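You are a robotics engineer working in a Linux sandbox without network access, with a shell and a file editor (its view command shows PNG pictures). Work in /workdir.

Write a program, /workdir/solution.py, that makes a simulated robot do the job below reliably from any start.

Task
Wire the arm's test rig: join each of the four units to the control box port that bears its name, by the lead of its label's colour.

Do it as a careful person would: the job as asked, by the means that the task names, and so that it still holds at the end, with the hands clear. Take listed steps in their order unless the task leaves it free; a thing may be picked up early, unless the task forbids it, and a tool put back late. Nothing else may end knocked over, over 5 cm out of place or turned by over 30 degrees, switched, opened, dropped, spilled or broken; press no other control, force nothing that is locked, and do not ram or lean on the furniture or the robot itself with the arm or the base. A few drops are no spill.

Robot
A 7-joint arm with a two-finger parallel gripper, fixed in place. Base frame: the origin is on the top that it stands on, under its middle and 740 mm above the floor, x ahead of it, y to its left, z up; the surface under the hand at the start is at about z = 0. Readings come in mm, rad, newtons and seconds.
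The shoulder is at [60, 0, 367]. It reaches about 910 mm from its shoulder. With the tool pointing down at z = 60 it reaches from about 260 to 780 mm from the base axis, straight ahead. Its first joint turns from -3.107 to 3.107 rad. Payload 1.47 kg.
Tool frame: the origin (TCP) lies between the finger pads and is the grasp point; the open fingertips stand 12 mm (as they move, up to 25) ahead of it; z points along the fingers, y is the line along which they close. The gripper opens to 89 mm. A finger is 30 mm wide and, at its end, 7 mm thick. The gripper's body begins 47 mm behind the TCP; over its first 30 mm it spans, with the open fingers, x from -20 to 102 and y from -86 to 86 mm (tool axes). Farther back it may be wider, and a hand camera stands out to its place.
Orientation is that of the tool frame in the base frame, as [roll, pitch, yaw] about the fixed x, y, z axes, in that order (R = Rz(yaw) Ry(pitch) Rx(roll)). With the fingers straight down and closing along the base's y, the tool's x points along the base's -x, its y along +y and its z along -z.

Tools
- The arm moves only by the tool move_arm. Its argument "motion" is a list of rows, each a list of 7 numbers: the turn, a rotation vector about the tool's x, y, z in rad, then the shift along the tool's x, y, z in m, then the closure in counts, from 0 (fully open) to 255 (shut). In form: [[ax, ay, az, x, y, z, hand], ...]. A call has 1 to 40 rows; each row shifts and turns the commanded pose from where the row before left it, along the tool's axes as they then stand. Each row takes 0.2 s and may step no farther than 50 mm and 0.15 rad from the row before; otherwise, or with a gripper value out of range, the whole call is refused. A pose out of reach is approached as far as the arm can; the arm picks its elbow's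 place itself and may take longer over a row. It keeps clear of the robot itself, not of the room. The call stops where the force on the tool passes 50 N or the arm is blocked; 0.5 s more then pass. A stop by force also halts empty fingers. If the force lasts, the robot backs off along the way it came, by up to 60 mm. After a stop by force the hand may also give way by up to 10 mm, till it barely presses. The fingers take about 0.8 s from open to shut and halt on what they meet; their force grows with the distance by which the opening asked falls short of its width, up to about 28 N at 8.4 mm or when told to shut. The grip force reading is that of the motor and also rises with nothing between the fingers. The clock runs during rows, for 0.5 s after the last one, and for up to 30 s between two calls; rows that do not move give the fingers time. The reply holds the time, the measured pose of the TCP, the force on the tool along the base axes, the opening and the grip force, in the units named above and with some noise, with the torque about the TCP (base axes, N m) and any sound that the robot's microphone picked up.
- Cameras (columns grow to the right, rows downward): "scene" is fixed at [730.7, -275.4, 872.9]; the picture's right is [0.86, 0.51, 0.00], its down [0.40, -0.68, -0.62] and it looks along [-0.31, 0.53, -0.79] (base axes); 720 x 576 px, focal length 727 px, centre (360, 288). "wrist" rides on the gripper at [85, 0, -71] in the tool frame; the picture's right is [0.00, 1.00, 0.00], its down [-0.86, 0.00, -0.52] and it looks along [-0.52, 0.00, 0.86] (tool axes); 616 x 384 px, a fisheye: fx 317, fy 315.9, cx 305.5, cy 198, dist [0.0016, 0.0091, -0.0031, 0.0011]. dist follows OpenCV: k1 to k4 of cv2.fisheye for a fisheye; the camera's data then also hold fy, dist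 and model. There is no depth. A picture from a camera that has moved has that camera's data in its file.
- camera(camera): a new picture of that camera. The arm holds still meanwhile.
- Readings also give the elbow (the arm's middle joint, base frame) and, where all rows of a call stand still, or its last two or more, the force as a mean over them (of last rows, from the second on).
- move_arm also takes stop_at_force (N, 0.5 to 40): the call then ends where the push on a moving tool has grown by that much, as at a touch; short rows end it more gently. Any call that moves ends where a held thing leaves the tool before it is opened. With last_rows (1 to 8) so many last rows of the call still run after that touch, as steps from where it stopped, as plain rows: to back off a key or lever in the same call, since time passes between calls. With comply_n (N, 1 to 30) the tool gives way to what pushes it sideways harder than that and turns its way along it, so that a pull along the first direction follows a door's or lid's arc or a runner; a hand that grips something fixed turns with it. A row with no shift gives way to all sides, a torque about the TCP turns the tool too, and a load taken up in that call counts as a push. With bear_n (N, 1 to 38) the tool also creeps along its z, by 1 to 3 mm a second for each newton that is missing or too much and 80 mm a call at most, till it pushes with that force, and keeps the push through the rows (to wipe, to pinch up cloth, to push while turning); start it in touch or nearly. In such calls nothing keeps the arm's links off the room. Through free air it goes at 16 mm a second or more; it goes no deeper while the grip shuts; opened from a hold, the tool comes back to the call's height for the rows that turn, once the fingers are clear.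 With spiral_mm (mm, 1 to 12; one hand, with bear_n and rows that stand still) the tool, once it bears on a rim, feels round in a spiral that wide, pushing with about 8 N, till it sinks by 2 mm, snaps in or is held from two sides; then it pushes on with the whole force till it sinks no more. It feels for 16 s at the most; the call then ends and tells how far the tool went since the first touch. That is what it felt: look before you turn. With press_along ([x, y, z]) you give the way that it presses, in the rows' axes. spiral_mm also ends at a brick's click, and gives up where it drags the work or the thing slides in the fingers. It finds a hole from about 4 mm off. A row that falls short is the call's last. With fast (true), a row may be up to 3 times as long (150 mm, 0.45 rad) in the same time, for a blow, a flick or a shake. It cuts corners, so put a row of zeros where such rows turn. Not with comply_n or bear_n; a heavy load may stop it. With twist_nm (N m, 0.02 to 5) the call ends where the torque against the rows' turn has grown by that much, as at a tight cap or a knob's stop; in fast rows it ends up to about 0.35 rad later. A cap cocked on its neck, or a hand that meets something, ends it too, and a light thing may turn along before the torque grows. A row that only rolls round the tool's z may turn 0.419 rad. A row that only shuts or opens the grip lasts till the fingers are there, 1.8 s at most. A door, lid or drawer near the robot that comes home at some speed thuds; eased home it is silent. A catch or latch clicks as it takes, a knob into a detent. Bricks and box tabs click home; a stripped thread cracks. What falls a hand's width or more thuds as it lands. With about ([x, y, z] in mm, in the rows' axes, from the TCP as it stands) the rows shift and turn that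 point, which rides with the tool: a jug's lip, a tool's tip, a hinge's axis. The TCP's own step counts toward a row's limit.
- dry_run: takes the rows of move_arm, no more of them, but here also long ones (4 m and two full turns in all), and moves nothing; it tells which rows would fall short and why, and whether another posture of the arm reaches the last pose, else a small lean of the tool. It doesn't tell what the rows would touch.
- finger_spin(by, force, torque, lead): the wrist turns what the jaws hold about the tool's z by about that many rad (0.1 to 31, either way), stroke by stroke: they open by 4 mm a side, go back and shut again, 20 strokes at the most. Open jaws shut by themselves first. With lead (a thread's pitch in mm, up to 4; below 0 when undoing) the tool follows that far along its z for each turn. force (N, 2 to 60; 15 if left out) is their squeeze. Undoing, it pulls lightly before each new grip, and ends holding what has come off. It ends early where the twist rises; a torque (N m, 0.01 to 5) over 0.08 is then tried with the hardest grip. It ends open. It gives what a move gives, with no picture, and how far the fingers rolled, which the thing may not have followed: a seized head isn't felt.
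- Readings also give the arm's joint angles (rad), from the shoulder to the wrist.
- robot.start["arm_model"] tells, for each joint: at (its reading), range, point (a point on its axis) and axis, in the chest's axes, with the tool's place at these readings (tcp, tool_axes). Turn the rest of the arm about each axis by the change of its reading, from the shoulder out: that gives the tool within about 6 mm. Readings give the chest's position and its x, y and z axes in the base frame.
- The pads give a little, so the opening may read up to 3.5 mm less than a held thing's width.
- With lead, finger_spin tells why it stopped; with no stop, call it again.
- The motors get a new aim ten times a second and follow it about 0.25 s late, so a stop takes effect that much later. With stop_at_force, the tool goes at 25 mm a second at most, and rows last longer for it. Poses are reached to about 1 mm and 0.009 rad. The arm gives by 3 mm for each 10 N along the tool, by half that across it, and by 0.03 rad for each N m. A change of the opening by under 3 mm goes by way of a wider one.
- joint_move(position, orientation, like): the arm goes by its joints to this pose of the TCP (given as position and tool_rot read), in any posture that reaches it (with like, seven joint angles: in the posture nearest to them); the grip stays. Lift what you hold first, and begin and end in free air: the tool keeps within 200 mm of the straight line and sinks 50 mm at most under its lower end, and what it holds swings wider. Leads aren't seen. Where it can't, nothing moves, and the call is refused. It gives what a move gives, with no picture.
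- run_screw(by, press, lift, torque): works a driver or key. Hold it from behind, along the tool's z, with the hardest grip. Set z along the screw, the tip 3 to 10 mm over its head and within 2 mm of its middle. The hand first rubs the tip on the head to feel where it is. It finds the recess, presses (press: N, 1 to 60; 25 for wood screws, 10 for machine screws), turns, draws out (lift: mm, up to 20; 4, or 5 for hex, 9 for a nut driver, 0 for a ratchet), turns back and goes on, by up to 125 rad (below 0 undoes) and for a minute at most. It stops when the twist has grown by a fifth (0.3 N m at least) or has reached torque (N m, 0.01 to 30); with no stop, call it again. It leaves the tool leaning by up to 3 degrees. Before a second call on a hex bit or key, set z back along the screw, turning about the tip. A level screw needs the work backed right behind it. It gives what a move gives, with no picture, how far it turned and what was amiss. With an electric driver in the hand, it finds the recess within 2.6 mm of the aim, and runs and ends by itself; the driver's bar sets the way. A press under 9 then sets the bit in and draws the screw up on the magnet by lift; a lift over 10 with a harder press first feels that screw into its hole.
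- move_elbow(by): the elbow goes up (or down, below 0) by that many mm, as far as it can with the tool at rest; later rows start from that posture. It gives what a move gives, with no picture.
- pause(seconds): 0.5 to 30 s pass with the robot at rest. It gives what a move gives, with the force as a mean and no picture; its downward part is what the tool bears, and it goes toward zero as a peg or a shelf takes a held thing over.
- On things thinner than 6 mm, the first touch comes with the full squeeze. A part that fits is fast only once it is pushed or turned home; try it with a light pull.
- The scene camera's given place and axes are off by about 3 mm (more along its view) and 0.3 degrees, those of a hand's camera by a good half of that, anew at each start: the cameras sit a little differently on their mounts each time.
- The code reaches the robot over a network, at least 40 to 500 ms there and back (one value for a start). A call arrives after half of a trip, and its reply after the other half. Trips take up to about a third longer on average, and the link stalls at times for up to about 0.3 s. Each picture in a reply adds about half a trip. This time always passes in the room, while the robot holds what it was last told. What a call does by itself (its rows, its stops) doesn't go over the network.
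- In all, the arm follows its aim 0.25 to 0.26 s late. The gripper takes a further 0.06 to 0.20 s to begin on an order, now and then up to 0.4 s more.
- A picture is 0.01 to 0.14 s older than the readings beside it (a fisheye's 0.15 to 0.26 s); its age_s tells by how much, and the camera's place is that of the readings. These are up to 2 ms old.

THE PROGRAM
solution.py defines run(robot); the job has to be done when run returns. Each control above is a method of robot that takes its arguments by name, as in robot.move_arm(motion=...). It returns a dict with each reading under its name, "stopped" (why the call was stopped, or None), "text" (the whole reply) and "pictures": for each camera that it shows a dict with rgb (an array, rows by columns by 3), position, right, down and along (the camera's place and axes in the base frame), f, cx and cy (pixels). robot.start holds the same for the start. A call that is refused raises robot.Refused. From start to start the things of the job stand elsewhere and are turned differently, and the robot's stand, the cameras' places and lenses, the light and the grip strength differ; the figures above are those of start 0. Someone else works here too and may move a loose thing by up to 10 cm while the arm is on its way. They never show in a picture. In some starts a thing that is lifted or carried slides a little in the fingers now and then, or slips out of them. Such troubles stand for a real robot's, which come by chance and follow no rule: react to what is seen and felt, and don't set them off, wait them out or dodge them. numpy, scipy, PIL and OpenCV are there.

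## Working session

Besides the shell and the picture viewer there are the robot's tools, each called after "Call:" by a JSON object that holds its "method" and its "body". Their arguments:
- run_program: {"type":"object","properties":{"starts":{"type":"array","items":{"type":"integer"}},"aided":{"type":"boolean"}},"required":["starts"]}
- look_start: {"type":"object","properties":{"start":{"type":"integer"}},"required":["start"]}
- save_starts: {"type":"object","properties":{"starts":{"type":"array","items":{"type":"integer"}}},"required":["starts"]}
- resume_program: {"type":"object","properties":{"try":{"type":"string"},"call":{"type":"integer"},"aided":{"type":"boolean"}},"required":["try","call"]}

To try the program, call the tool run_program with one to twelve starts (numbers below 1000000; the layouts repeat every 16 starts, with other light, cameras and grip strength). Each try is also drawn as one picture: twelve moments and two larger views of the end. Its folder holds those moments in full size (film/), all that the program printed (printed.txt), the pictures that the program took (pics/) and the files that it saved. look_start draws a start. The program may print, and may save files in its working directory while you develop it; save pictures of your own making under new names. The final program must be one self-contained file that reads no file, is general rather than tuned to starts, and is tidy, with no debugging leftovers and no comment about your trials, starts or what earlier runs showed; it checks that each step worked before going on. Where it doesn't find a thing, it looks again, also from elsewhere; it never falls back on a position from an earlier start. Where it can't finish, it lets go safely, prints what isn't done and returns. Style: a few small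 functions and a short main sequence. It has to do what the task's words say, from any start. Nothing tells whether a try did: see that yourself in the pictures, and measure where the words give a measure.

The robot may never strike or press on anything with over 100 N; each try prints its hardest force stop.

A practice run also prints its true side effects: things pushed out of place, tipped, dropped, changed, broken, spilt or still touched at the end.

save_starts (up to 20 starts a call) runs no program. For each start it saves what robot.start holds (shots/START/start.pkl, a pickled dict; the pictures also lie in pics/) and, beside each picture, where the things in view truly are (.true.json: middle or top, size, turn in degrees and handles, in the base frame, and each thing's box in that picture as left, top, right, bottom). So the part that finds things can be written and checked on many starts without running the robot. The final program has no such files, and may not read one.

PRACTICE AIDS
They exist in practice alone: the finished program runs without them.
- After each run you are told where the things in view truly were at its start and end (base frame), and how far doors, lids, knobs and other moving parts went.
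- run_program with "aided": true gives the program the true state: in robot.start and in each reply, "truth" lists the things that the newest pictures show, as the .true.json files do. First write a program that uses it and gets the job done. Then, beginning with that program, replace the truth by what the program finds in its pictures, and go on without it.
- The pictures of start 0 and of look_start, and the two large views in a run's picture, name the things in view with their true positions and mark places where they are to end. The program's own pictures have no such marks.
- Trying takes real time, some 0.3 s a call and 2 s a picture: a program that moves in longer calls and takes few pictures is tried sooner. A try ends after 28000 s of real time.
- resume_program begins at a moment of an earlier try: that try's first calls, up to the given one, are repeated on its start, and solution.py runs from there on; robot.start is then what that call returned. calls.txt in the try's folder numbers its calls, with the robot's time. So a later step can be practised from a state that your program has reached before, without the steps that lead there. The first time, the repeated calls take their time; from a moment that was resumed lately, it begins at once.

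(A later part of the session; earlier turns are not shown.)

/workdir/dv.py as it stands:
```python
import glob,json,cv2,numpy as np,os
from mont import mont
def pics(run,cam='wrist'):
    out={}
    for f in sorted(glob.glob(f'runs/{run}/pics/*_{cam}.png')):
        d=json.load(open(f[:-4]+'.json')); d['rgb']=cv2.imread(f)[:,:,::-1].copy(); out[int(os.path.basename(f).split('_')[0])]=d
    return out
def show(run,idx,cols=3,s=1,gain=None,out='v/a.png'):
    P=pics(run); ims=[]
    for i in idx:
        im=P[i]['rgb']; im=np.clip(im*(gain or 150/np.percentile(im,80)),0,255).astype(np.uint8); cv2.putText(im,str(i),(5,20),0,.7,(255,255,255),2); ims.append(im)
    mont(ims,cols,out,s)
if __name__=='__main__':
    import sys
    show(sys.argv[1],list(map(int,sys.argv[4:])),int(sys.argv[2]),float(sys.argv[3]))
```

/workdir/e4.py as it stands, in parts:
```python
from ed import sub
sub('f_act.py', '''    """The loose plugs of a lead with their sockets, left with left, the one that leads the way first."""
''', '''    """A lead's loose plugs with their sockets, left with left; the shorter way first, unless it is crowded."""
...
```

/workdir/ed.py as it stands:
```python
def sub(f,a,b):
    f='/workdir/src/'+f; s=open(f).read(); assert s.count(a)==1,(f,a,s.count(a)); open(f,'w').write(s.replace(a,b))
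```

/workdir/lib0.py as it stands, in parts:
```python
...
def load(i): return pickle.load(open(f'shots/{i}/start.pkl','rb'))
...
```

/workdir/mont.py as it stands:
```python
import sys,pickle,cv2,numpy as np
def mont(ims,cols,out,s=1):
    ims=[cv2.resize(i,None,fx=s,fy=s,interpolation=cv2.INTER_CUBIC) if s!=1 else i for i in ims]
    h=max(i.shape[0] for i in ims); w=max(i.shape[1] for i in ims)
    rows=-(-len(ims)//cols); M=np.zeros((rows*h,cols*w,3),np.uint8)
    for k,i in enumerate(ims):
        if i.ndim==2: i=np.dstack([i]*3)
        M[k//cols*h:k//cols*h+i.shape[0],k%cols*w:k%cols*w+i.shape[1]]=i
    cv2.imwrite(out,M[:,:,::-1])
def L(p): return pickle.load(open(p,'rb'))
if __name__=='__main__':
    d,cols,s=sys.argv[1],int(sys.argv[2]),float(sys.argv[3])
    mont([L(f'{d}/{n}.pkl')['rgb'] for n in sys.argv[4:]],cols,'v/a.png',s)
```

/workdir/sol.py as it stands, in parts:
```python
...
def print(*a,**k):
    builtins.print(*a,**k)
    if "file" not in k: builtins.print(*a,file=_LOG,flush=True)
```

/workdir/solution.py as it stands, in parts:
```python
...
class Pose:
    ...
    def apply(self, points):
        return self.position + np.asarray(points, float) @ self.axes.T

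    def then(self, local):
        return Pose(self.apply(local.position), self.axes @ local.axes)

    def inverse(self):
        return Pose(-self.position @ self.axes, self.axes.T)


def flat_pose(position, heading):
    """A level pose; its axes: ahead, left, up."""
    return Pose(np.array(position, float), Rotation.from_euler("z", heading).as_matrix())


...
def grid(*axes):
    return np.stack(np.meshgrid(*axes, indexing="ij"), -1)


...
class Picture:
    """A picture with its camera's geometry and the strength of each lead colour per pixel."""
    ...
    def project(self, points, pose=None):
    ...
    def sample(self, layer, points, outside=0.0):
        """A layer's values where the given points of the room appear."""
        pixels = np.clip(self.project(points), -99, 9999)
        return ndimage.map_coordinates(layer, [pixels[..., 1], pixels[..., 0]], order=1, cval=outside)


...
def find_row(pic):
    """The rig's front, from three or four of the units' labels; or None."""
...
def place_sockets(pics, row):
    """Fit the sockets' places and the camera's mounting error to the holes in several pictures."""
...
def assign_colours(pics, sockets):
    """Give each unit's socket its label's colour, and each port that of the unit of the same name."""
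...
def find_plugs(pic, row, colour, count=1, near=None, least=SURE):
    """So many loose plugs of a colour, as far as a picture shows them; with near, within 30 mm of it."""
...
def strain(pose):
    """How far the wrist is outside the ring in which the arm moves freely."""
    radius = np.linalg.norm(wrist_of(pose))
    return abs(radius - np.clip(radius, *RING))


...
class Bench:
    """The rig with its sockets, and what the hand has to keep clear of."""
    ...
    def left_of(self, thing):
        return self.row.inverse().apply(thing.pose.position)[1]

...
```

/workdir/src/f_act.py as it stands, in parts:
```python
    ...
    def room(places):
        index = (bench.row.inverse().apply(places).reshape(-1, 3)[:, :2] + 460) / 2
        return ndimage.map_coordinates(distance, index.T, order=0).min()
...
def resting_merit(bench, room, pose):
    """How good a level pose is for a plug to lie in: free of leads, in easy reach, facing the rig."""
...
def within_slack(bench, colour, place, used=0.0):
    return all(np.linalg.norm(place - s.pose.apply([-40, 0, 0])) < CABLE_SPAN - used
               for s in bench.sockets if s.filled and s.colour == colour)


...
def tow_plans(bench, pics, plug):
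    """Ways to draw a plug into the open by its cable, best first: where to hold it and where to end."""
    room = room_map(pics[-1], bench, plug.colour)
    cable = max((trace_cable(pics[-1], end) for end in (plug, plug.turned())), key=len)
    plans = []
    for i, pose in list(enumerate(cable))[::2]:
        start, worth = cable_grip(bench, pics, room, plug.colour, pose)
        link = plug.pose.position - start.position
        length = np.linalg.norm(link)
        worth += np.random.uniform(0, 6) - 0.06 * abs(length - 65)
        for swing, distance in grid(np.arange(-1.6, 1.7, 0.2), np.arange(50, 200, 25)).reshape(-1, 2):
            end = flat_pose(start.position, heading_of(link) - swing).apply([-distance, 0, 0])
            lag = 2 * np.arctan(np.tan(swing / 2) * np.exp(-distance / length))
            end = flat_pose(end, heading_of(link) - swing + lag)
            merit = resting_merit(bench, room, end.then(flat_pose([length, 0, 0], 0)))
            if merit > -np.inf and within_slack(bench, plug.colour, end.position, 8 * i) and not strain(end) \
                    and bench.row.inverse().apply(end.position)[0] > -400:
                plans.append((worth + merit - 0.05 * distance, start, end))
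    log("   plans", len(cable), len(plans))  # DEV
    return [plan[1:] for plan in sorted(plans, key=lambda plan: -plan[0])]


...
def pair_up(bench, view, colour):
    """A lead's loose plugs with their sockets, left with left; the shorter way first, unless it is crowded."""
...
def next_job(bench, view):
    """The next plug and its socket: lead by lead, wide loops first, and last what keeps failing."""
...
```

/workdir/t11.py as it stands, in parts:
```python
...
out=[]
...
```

View /workdir/v/a.png

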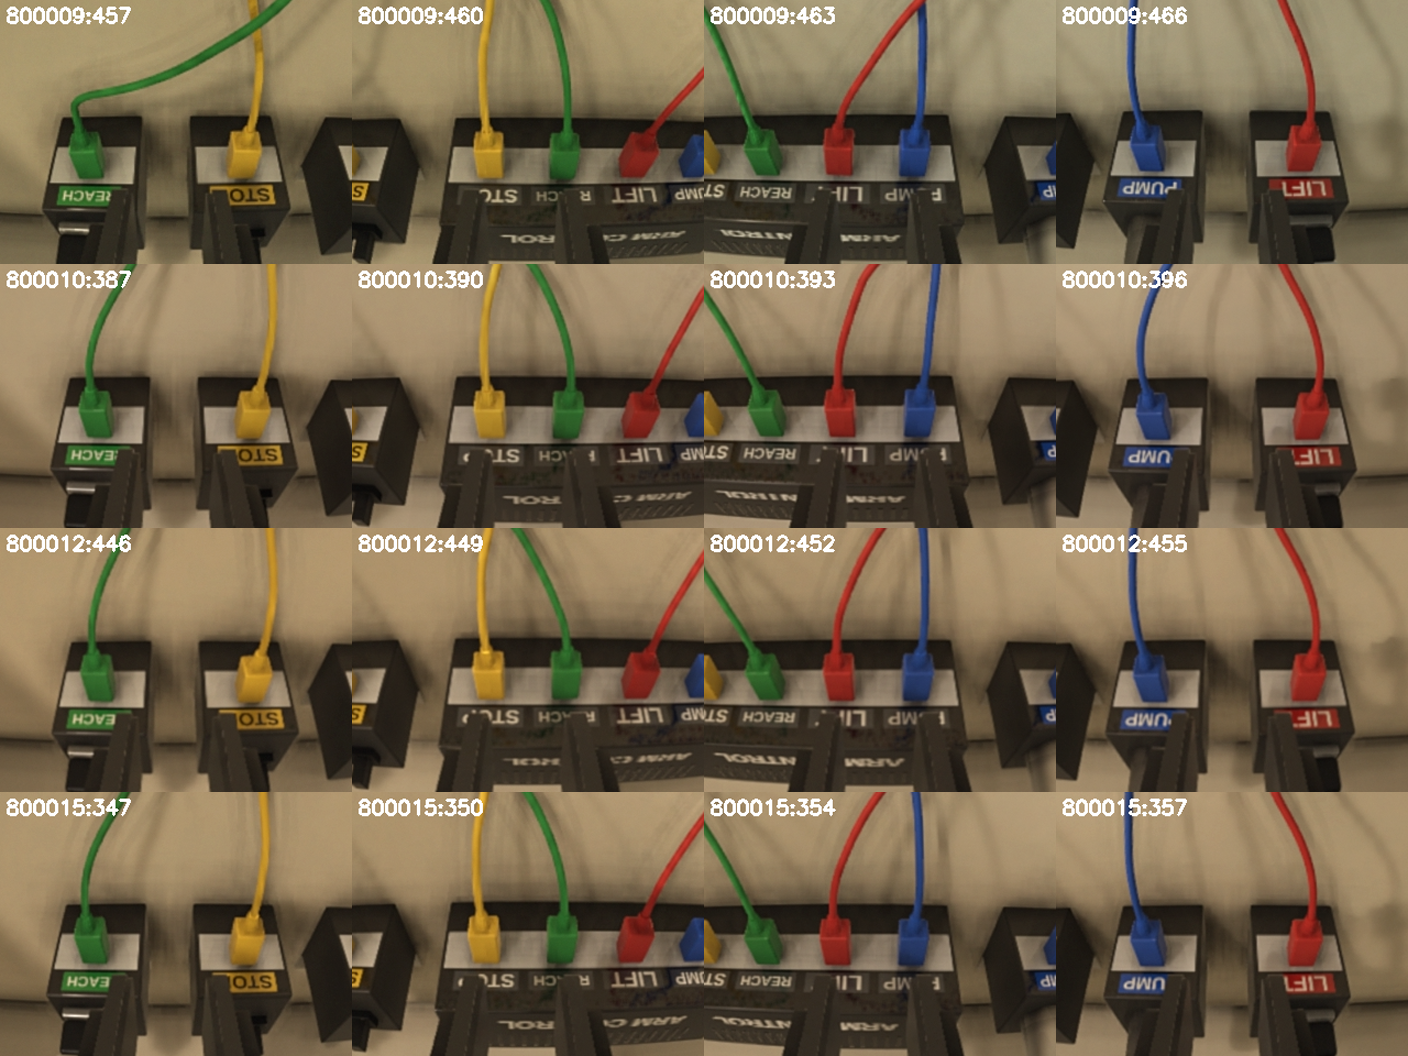

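View /workdir/runs/033_start800009/film.png

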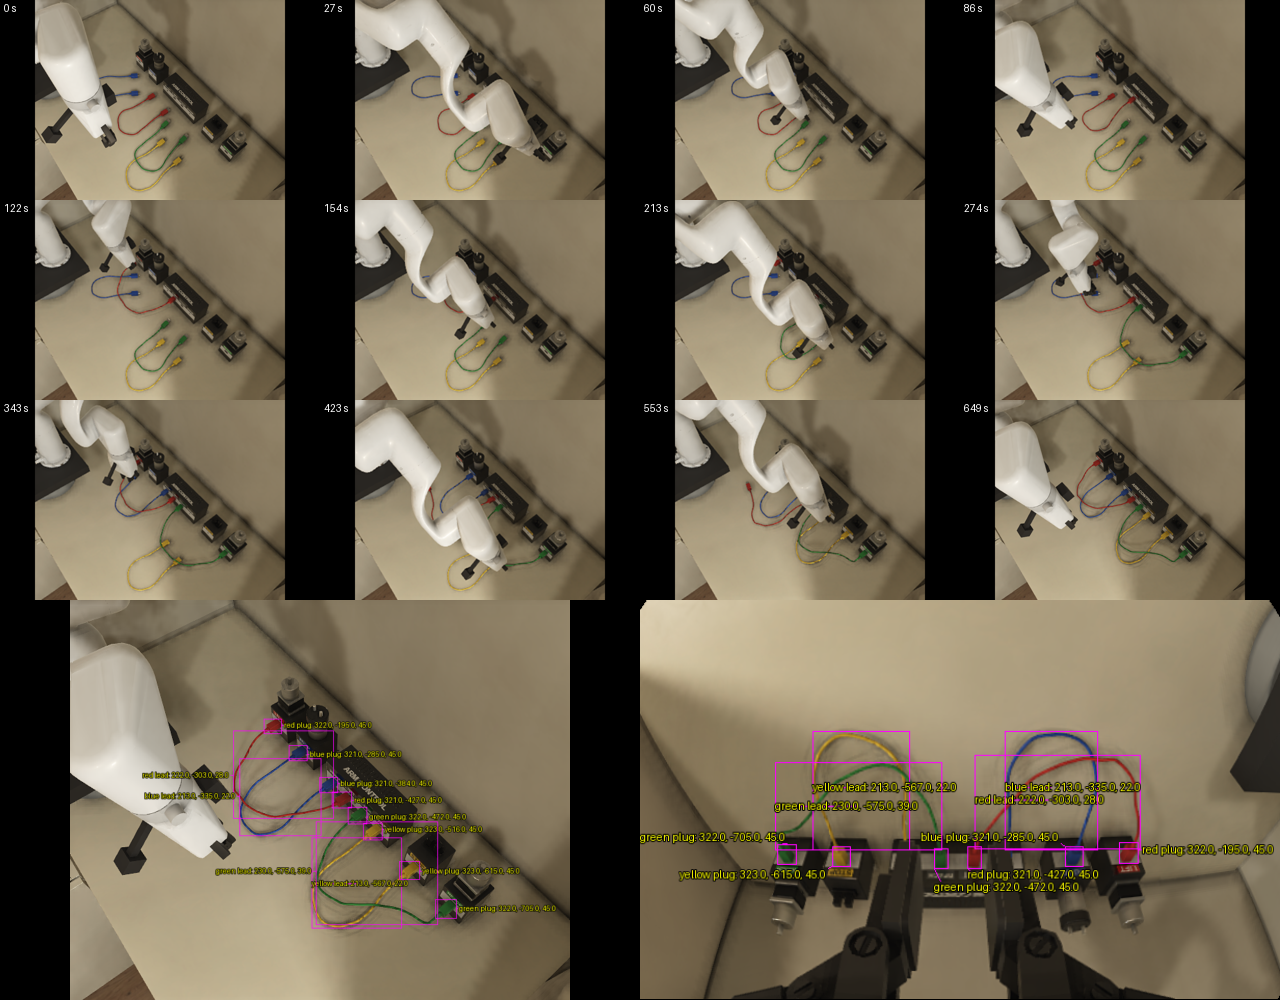

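```bash
cd /workdir && cat runs/033_start800009/printed.txt; sed -n 170,260p runs/033_start800009/calls.txt | cut -c1-140 | awk '{printf "%s | ", $0} END{print ""}'; python3 - <<'EOF'
from dv import pics
P=pics('033_start800009')
print([(k, [round(x) for x in P[k]['position']]) for k in P if 185<k<300])
print(P[sorted(P)[3]].keys())
EOF
```

```text
Setback: the blue cable could not be drawn.
All four leads are plugged in.
170 252.1 s joint_move | 171 253.2 s pause | 172 253.3 s camera | 173 256.3 s dry_run | 174 259.4 s move_arm | 175 260.5 s pause | 176 260.6 s camera | 177 263.9 s move_arm | 178 265.0 s pause | 179 265.0 s camera | 180 268.8 s move_arm | 181 269.8 s move_arm | 182 270.8 s move_arm | 183 271.8 s move_arm | 184 272.7 s move_arm | 185 273.7 s move_arm | 186 274.9 s move_arm | 187 275.9 s move_arm | 188 276.9 s move_arm | 189 278.9 s move_arm | 190 280.1 s move_arm | 191 281.2 s pause | 192 281.3 s camera | 193 290.8 s move_arm | 194 291.9 s pause | 195 292.0 s camera | 196 293.2 s move_arm | 197 294.2 s move_arm | 198 295.2 s move_arm | 199 296.2 s move_arm | 200 297.2 s move_arm | 201 298.2 s move_arm | 202 301.9 s move_arm | 203 302.9 s move_arm | 204 304.2 s move_arm | 205 305.3 s pause | 206 305.4 s camera | 207 307.2 s move_arm | 208 310.1 s move_arm | 209 311.2 s pause | 210 311.3 s camera | 211 314.3 s move_arm | 212 315.4 s pause | 213 315.5 s camera | 214 318.4 s move_arm | 215 319.5 s pause | 216 319.6 s camera | 217 322.9 s move_arm | 218 324.0 s pause | 219 324.1 s camera | 220 328.0 s move_arm | 221 328.8 s joint_move | 222 329.9 s pause | 223 329.9 s camera | 224 337.6 s move_arm | 225 338.7 s pause | 226 338.8 s camera | 227 339.9 s dry_run | 228 342.6 s move_arm | 229 344.7 s move_arm | 230 345.7 s move_arm | 231 346.7 s move_arm | 232 348.8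 s move_arm | 233 350.0 s move_arm | 234 353.9 s move_arm | 235 355.1 s move_arm | 236 356.1 s move_arm | 237 358.9 s move_arm | 238 359.8 s joint_move | 239 360.9 s pause | 240 361.0 s camera | 241 362.7 s dry_run | 242 365.9 s move_arm | 243 367.2 s pause | 244 367.3 s camera | 245 370.4 s move_arm | 246 371.5 s pause | 247 371.6 s camera | 248 375.2 s move_arm | 249 376.2 s move_arm | 250 377.2 s move_arm | 251 378.2 s move_arm | 252 379.2 s move_arm | 253 380.1 s move_arm | 254 381.2 s move_arm | 255 383.1 s move_arm | 256 384.3 s move_arm | 257 385.4 s pause | 258 385.5 s camera | 259 393.5 s move_arm | 260 394.5 s pause | 
[(195, [175, -701, 159]), (200, [-44, -451, 301]), (205, [147, -229, 197]), (208, [145, -229, 122]), (222, [146, -226, 72]), (226, [187, -384, 110]), (237, [179, -388, 160]), (242, [157, -653, 159]), (245, [160, -494, 167]), (248, [164, -412, 162]), (252, [158, -242, 160]), (256, [-43, -450, 300]), (259, [166, -322, 312]), (275, [-113, -450, 301]), (279, [131, -302, 198]), (282, [136, -299, 122]), (294, [134, -301, 72]), (297, [188, -285, 109])]
dict_keys(['position', 'right', 'down', 'along', 'f', 'cx', 'cy', 'fy', 'dist', 'model', 'age_s', 'rgb'])
```

```bash
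cd /workdir && python3 dv.py 033_start800009 3 0.75 226 237 252 256 259 275 279 294 297; python3 - <<'EOF'
from dv import pics
P=pics('033_start800009')
print([(k, [round(x) for x in P[k]['position']]) for k in P if 297<k<345])
EOF
```

```text
[(306, [177, -284, 159]), (311, [-113, -451, 301]), (315, [78, -619, 196]), (319, [77, -620, 125]), (322, [89, -615, 311]), (337, [-113, -450, 300]), (341, [57, -676, 197]), (344, [60, -678, 122])]
```

View /workdir/v/a.png

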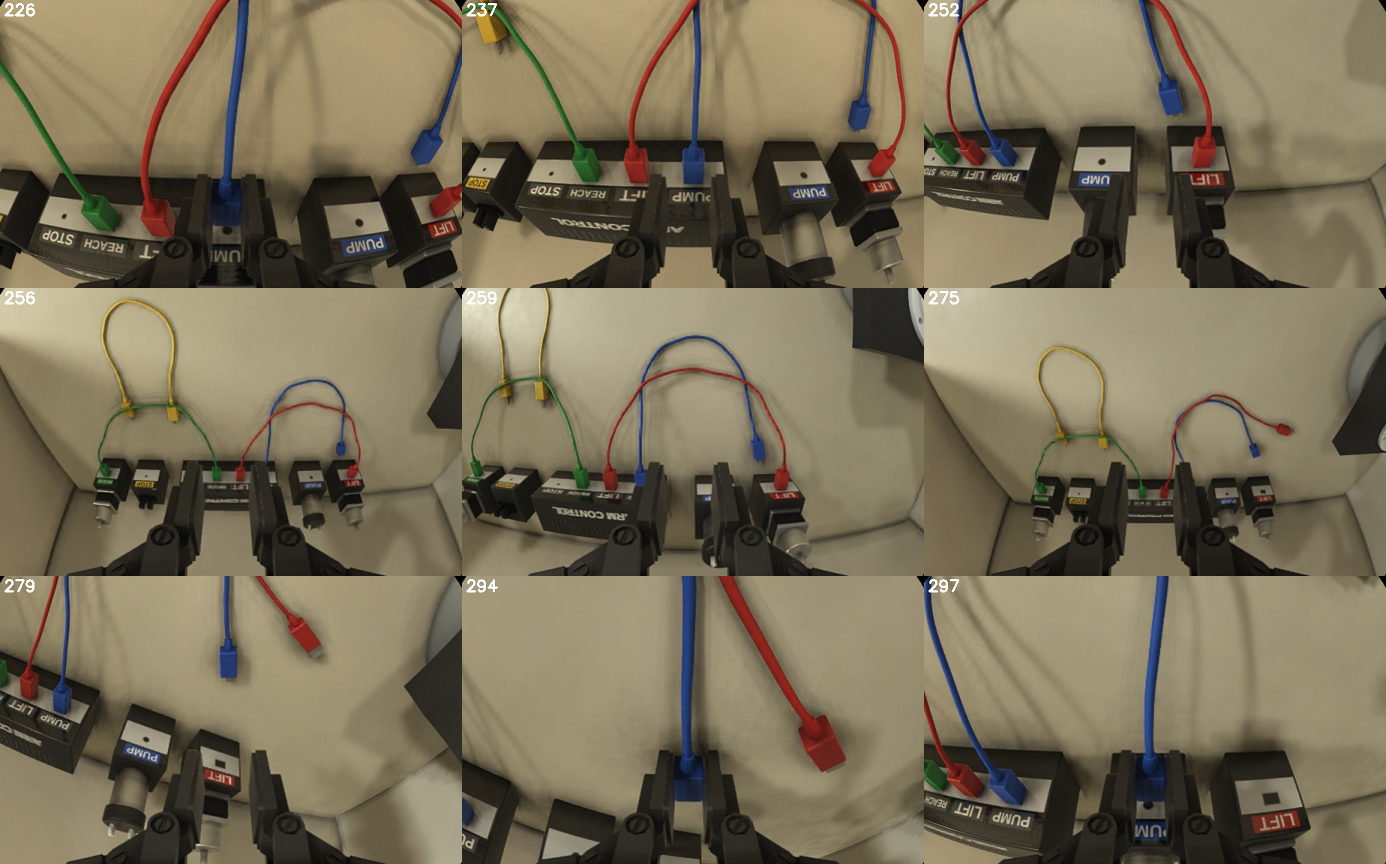

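```bash
cd /workdir && cat > tows.py <<'EOF'
import sys,glob,json,os,numpy as np
def tows(run):
    D={}
    for f in sorted(glob.glob(f'runs/{run}/pics/*_wrist.json')):
        D[int(os.path.basename(f).split('_')[0])]=json.load(open(f))
    ks=sorted(D); out=[]
    for i,k in enumerate(ks[:-1]):
        d=D[k]
        if d['position'][2]>290 and abs(d['along'][2]+np.cos(0.5437-0.2))<0.01: out.append((k,ks[i+1]))
    return out
if __name__=='__main__':
    for r in sys.argv[1:]: print(r,tows(r))
EOF
python3 tows.py $(ls runs | grep "^03[23]_")
```

```text
032_start800000 [(194, 208), (314, 329)]
032_start800001 [(199, 211)]
032_start800002 [(215, 229), (283, 297), (340, 354), (391, 405), (429, 442)]
032_start800003 [(251, 268), (278, 293), (337, 350)]
032_start800004 [(168, 184), (319, 335)]
032_start800005 [(203, 217)]
032_start800006 [(238, 254)]
032_start800007 [(225, 239), (264, 278), (373, 387)]
033_start800008 [(192, 204), (326, 340), (350, 363)]
033_start800009 [(259, 275), (322, 337)]
033_start800010 [(83, 100), (272, 285)]
033_start800011 [(199, 214), (319, 334), (345, 359)]
033_start800012 [(210, 224), (249, 266), (354, 370)]
033_start800013 [(173, 187), (312, 328)]
033_start800014 [(284, 303)]
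033_start800015 []
```

```bash
cd /workdir && cat > towv.py <<'EOF'
import sys,cv2,numpy as np
from tows import tows
from mont import mont
import glob
ims=[]
def g(run,i):
    im=cv2.imread(glob.glob(f'runs/{run}/pics/{i:03d}_wrist.png')[0])[:,:,::-1]
    im=np.clip(im*(150/np.percentile(im,80)),0,255).astype(np.uint8)
    return im
for run in sys.argv[1:]:
    for a,b in tows(run):
        x=np.ascontiguousarray(g(run,a)[0:280,120:500]); y=cv2.resize(g(run,b)[60:270,100:520],None,fx=4/3,fy=4/3)
        cv2.putText(x,f"{run[9:]}:{a}",(5,270),0,.6,(255,255,255),2)
        ims.append(np.hstack([x,y[:280]]))
mont(ims,2,'v/a.png',0.8)
EOF
python3 towv.py 032_start800000 032_start800002 032_start800003 033_start800008 033_start800012
```

```text
(no output)
```

View /workdir/v/a.png

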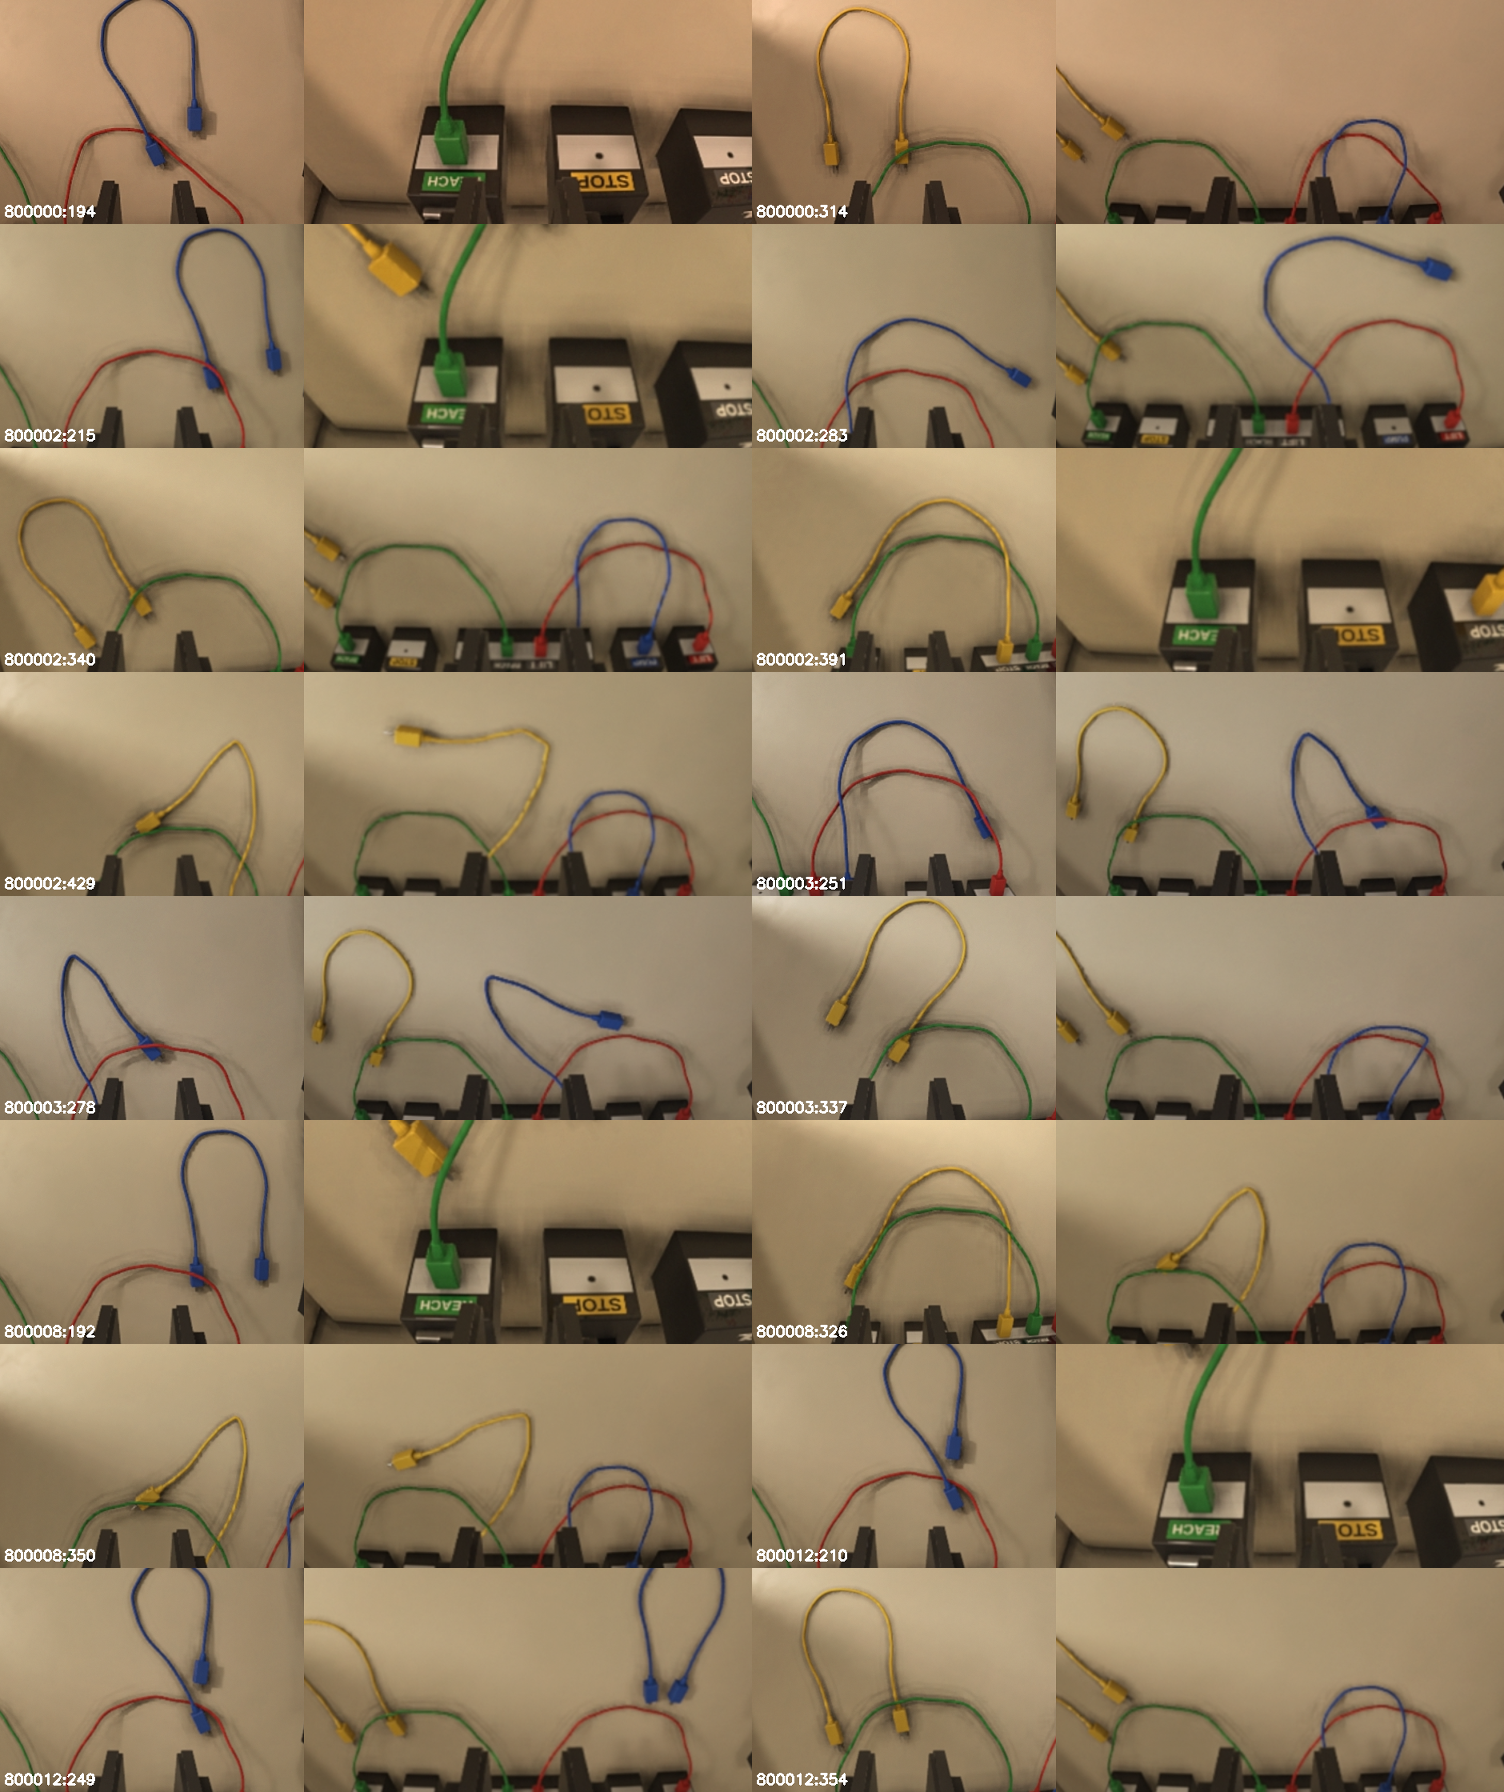

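```bash
cd /workdir && cp solution.py final_033.py && cat > replay.py <<'EOF'
import sys,importlib.util,numpy as np,cv2,json,glob,os
from dv import pics
from tows import tows
from mont import mont
def load(path):
    s=''.join(open(f).read() for f in sorted(glob.glob(path+'/*.py')))
    s=''.join(l for l in s.splitlines(True) if '# DEV' not in l)
    import types; m=types.ModuleType('m'+path); sys.modules[m.__name__]=m; exec(s,m.__dict__); return m
def setup(S,run):
    P=pics(run); ks=sorted(k for k in P if k>0)
    ps=[S.Picture(P[k]) for k in ks[:6]]
    row=S.find_row(ps[0]); row,sockets,err=S.place_sockets(ps[1:],row)
    def pic(k):
        p=S.Picture(P[k]); p.pose=p.given.then(err); return p
    S.assign_colours([pic(k) for k in ks[1:6]],sockets)
    return P,ks,pic,S.Bench(row,sockets)
def cases(S,run):
    P,ks,pic,bench=setup(S,run)
    for a,b in tows(run):
        v=max(k for k in ks if k<a and P[k]['position'][2]>290)
        view=pic(v)
        for s in bench.sockets:
            s.filled=False
        for c in S.COLOURS:
            ss=[s for s in bench.sockets if s.colour==c]
            loose=S.find_plugs(view,bench.row,c,2,least=0.45)
            loose=[p for p in loose if min(np.linalg.norm(p.pose.position[:2]-s.pose.position[:2]) for s in ss)>20]
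            for s in ss:
                pts=s.pose.apply(S.grid(np.arange(-70,-30,2),np.arange(-25,25,1),np.arange(-8,4,2)).reshape(-1,3))
                s.filled=bool(max((p.sample(p.colour[c],pts)>0.4).mean() for p in (view,))>0.02) and len(loose)<2
            if len(loose)==1 and all(s.filled for s in ss): max(ss,key=lambda s:abs(bench.left_of(s))).filled=False
            if len(loose)==0:
                for s in ss: s.filled=True
        job=S.next_job(bench,view)
        if job: yield a,bench,view,pic(a),job[0]
def draw(S,p,plans,col):
    im=np.clip(p.rgb*(150/np.percentile(p.rgb,80)),0,255).astype(np.uint8)
    for plan,c in zip(plans,col):
        if plan is None: continue
        s,e=plan
        a,b=[tuple(np.int32(p.project(x.position))) for x in (s,e)]
        cv2.line(im,a,b,c,1); cv2.circle(im,a,3,c,1); cv2.line(im,b,tuple(np.int32(p.project(e.apply([20,0,0])))),c,2)
    return im
if __name__=='__main__':
    A,B=load('src_032'),load('src')
    ims=[]
    for run in sys.argv[1:]:
        for (k,bench,view,p,plug),(k2,bench2,view2,p2,plug2) in zip(cases(A,run),cases(B,run)):
            np.random.seed(1); pa=A.tow_plans(bench,[view,p],plug)
            np.random.seed(1); pb=B.tow_plans(bench2,[view2,p2],plug2)
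            print(run,k,plug.colour,[int(s.filled) for s in bench.sockets],len(pa),len(pb))
            im=draw(A,p,[pa and pa[0] or None,pb and pb[0] or None],[(0,0,0),(255,0,255)])
            im=np.ascontiguousarray(im[0:270,130:490]); cv2.putText(im,f"{run[9:]}:{k}",(5,260),0,.6,(255,255,255),2)
            ims.append(im)
    mont(ims,4,'v/a.png',1)
EOF
python3 - <<'EOF'
from ed import sub
sub('f_act.py','''            merit = resting_merit(bench, room, end.then(flat_pose([length, 0, 0], 0)))
            if merit > -np.inf and within_slack(bench, plug.colour, end.position, 8 * i) and not strain(end) \\
                    and bench.row.inverse().apply(end.position)[0] > -400:
                plans.append((worth + merit - 0.05 * distance, start, end))
''','''            merit = resting_merit(bench, room, end.then(flat_pose([length, 0, 0], 0)))
            if merit > -np.inf and within_slack(bench, plug.colour, end.apply([-35, 0, 0]), 8 * i + 35) \\
                    and not strain(end) and bench.row.inverse().apply(end.position)[0] > -400:
                passage = min(room(np.linspace(start.position, end.position, 50)), 15)     # for the fingers
                plans.append((worth + merit + 4 * passage - 0.05 * distance, start, end))
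''')
EOF
time python3 replay.py 033_start800009 032_start800002 032_start800003 033_start800008 033_start800012 2>&1 | tail -30
```

```text
033_start800009 259 green [0, 0, 0, 0, 1, 1, 0, 1] 0 0
033_start800009 322 red [0, 0, 0, 0, 1, 1, 1, 0] 675 502
Traceback (most recent call last):
  File "/workdir/replay.py", line 48, in <module>
    for (k,bench,view,p,plug),(k2,bench2,view2,p2,plug2) in zip(cases(A,run),cases(B,run)):
                                                            ~~~^^^^^^^^^^^^^^^^^^^^^^^^^^^
  File "/workdir/replay.py", line 18, in cases
    P,ks,pic,bench=setup(S,run)
                   ~~~~~^^^^^^^
  File "/workdir/replay.py", line 12, in setup
    row=S.find_row(ps[0]); row,sockets,err=S.place_sockets(ps[1:],row)
                                           ~~~~~~~~~~~~~~~^^^^^^^^^^^^
  File "<string>", line 217, in place_sockets
msrc_032.Failed: 7 sockets were found
real	1m31.809s
user	1m29.790s
sys	0m0.908s
```

View /workdir/v/a.png

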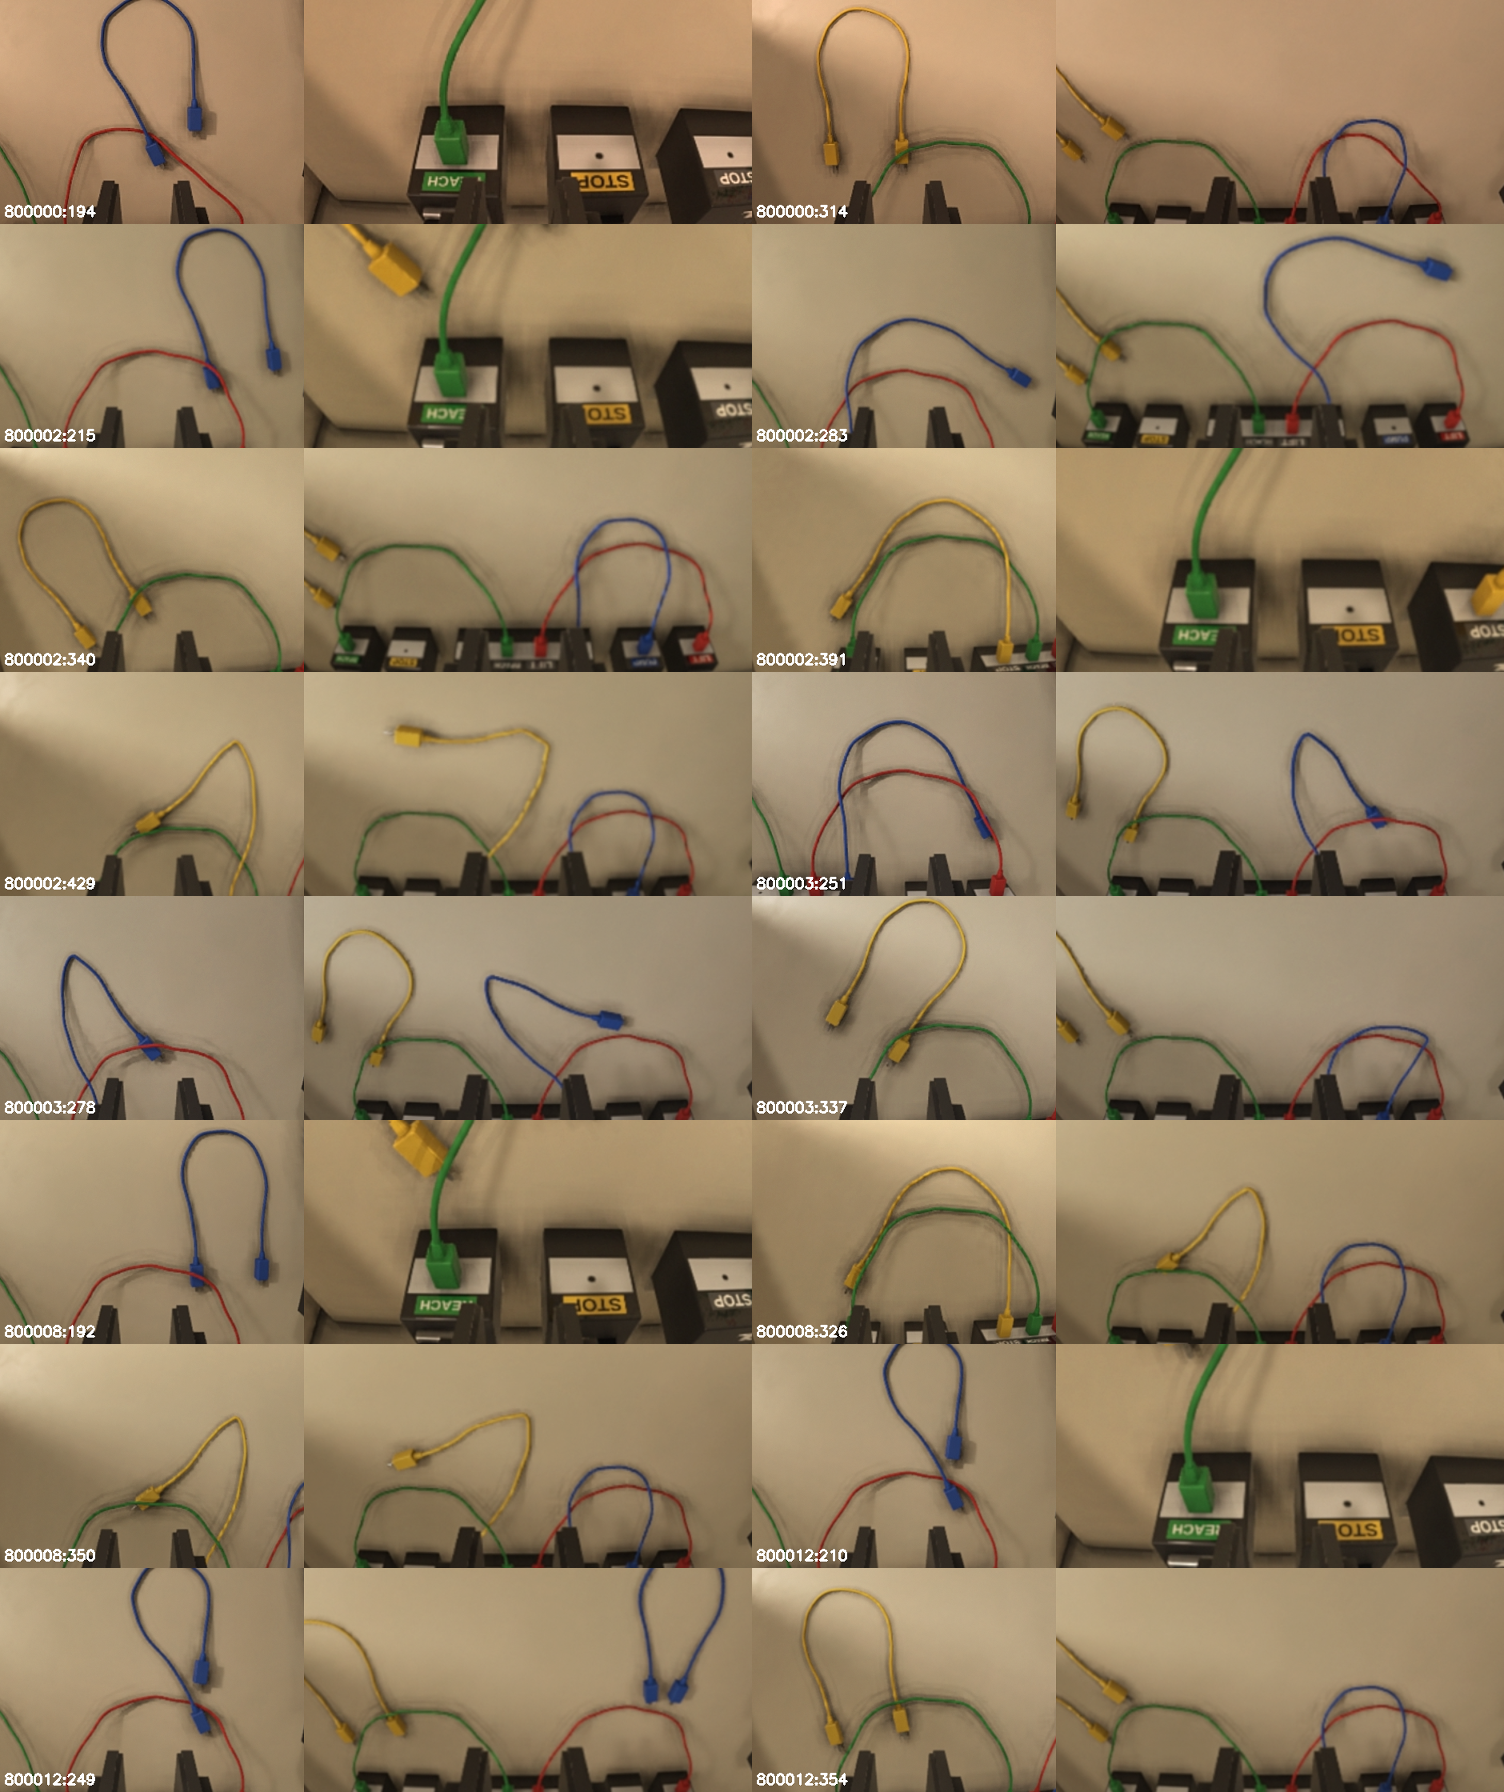

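```bash
cd /workdir && python3 - <<'EOF'
s=open('replay.py').read()
i=s.index("def setup"); j=s.index("def draw")
s=s[:i]+'''def setup(S,run):
    P=pics(run); ks=sorted(k for k in P if k>0)
    row=S.find_row(S.Picture(P[ks[0]])); use=ks[1:6]
    try: row,sockets,err=S.place_sockets([S.Picture(P[k]) for k in use],row)
    except S.Failed:
        use=ks[1:6]+ks[7:12]; row,sockets,err=S.place_sockets([S.Picture(P[k]) for k in use],row)
    def pic(k):
        p=S.Picture(P[k]); p.pose=p.given.then(err); return p
    for s,c in zip(sockets,"green yellow yellow green red blue blue red".split()): s.colour=c
    return P,ks,pic,S.Bench(row,sockets)
CASES=[('033_start800009',259,'blue','10011101'),('033_start800009',322,'yellow','10011110'),
('032_start800002',283,'blue','10011101'),('032_start800002',340,'yellow','10011111'),('032_start800002',391,'yellow','10111111'),('032_start800002',429,'yellow','10111111'),
('032_start800003',251,'blue','10011101'),('032_start800003',278,'blue','10011101'),('033_start800008',326,'yellow','10111111'),('033_start800008',350,'yellow','10111111'),
('033_start800012',210,'blue','10011001'),('032_start800000',194,'blue','10011001')]
def cases(S):
    last=None
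    for run,a,c,f in CASES:
        if run!=last: P,ks,pic,bench=setup(S,run); last=run
        view=pic(max(k for k in ks if k<a and P[k]['position'][2]>290))
        for s,x in zip(bench.sockets,f): s.filled=x=='1'
        job=S.pair_up(bench,view,c)[0]
        yield run,a,bench,view,pic(a),job[0]
'''+s[j:s.index("if __name__")]+'''if __name__=='__main__':
    import pickle
    A,B=load('src_032'),load('src')
    if not os.path.exists('v/cases.pkl'):
        import copy
        pickle.dump([copy.deepcopy(c) for c in cases(A)],open('v/cases.pkl','wb'))
    ims=[]
    for run,k,bench,view,p,plug in pickle.load(open('v/cases.pkl','rb')):
        np.random.seed(1); pa=A.tow_plans(bench,[view,p],plug)
        np.random.seed(1); pb=B.tow_plans(bench,[view,p],plug)
        print(run,k,plug.colour,len(pa),len(pb))
        im=draw(A,p,[pa and pa[0] or None,pb and pb[0] or None],[(0,0,0),(255,0,255)])
        im=np.ascontiguousarray(im[0:250,140:480]); cv2.putText(im,f"{run[9:]}:{k}",(5,240),0,.6,(255,255,255),2)
        ims.append(im)
    mont(ims,4,'v/b.png',1)
'''
open('replay.py','w').write(s)
EOF
time OMP_NUM_THREADS=1 python3 replay.py 2>&1 | tail -30
```

```text
033_start800009 259 blue 531 361
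033_start800009 322 yellow 1007 1007
032_start800002 283 blue 375 275
032_start800002 340 yellow 611 611
032_start800002 391 yellow 824 570
032_start800002 429 yellow 572 377
032_start800003 251 blue 511 344
032_start800003 278 blue 526 312
033_start800008 326 yellow 822 551
033_start800008 350 yellow 557 345
033_start800012 210 blue 964 964
032_start800000 194 blue 1025 1025
real	1m10.275s
user	1m6.893s
sys	0m2.198s
```

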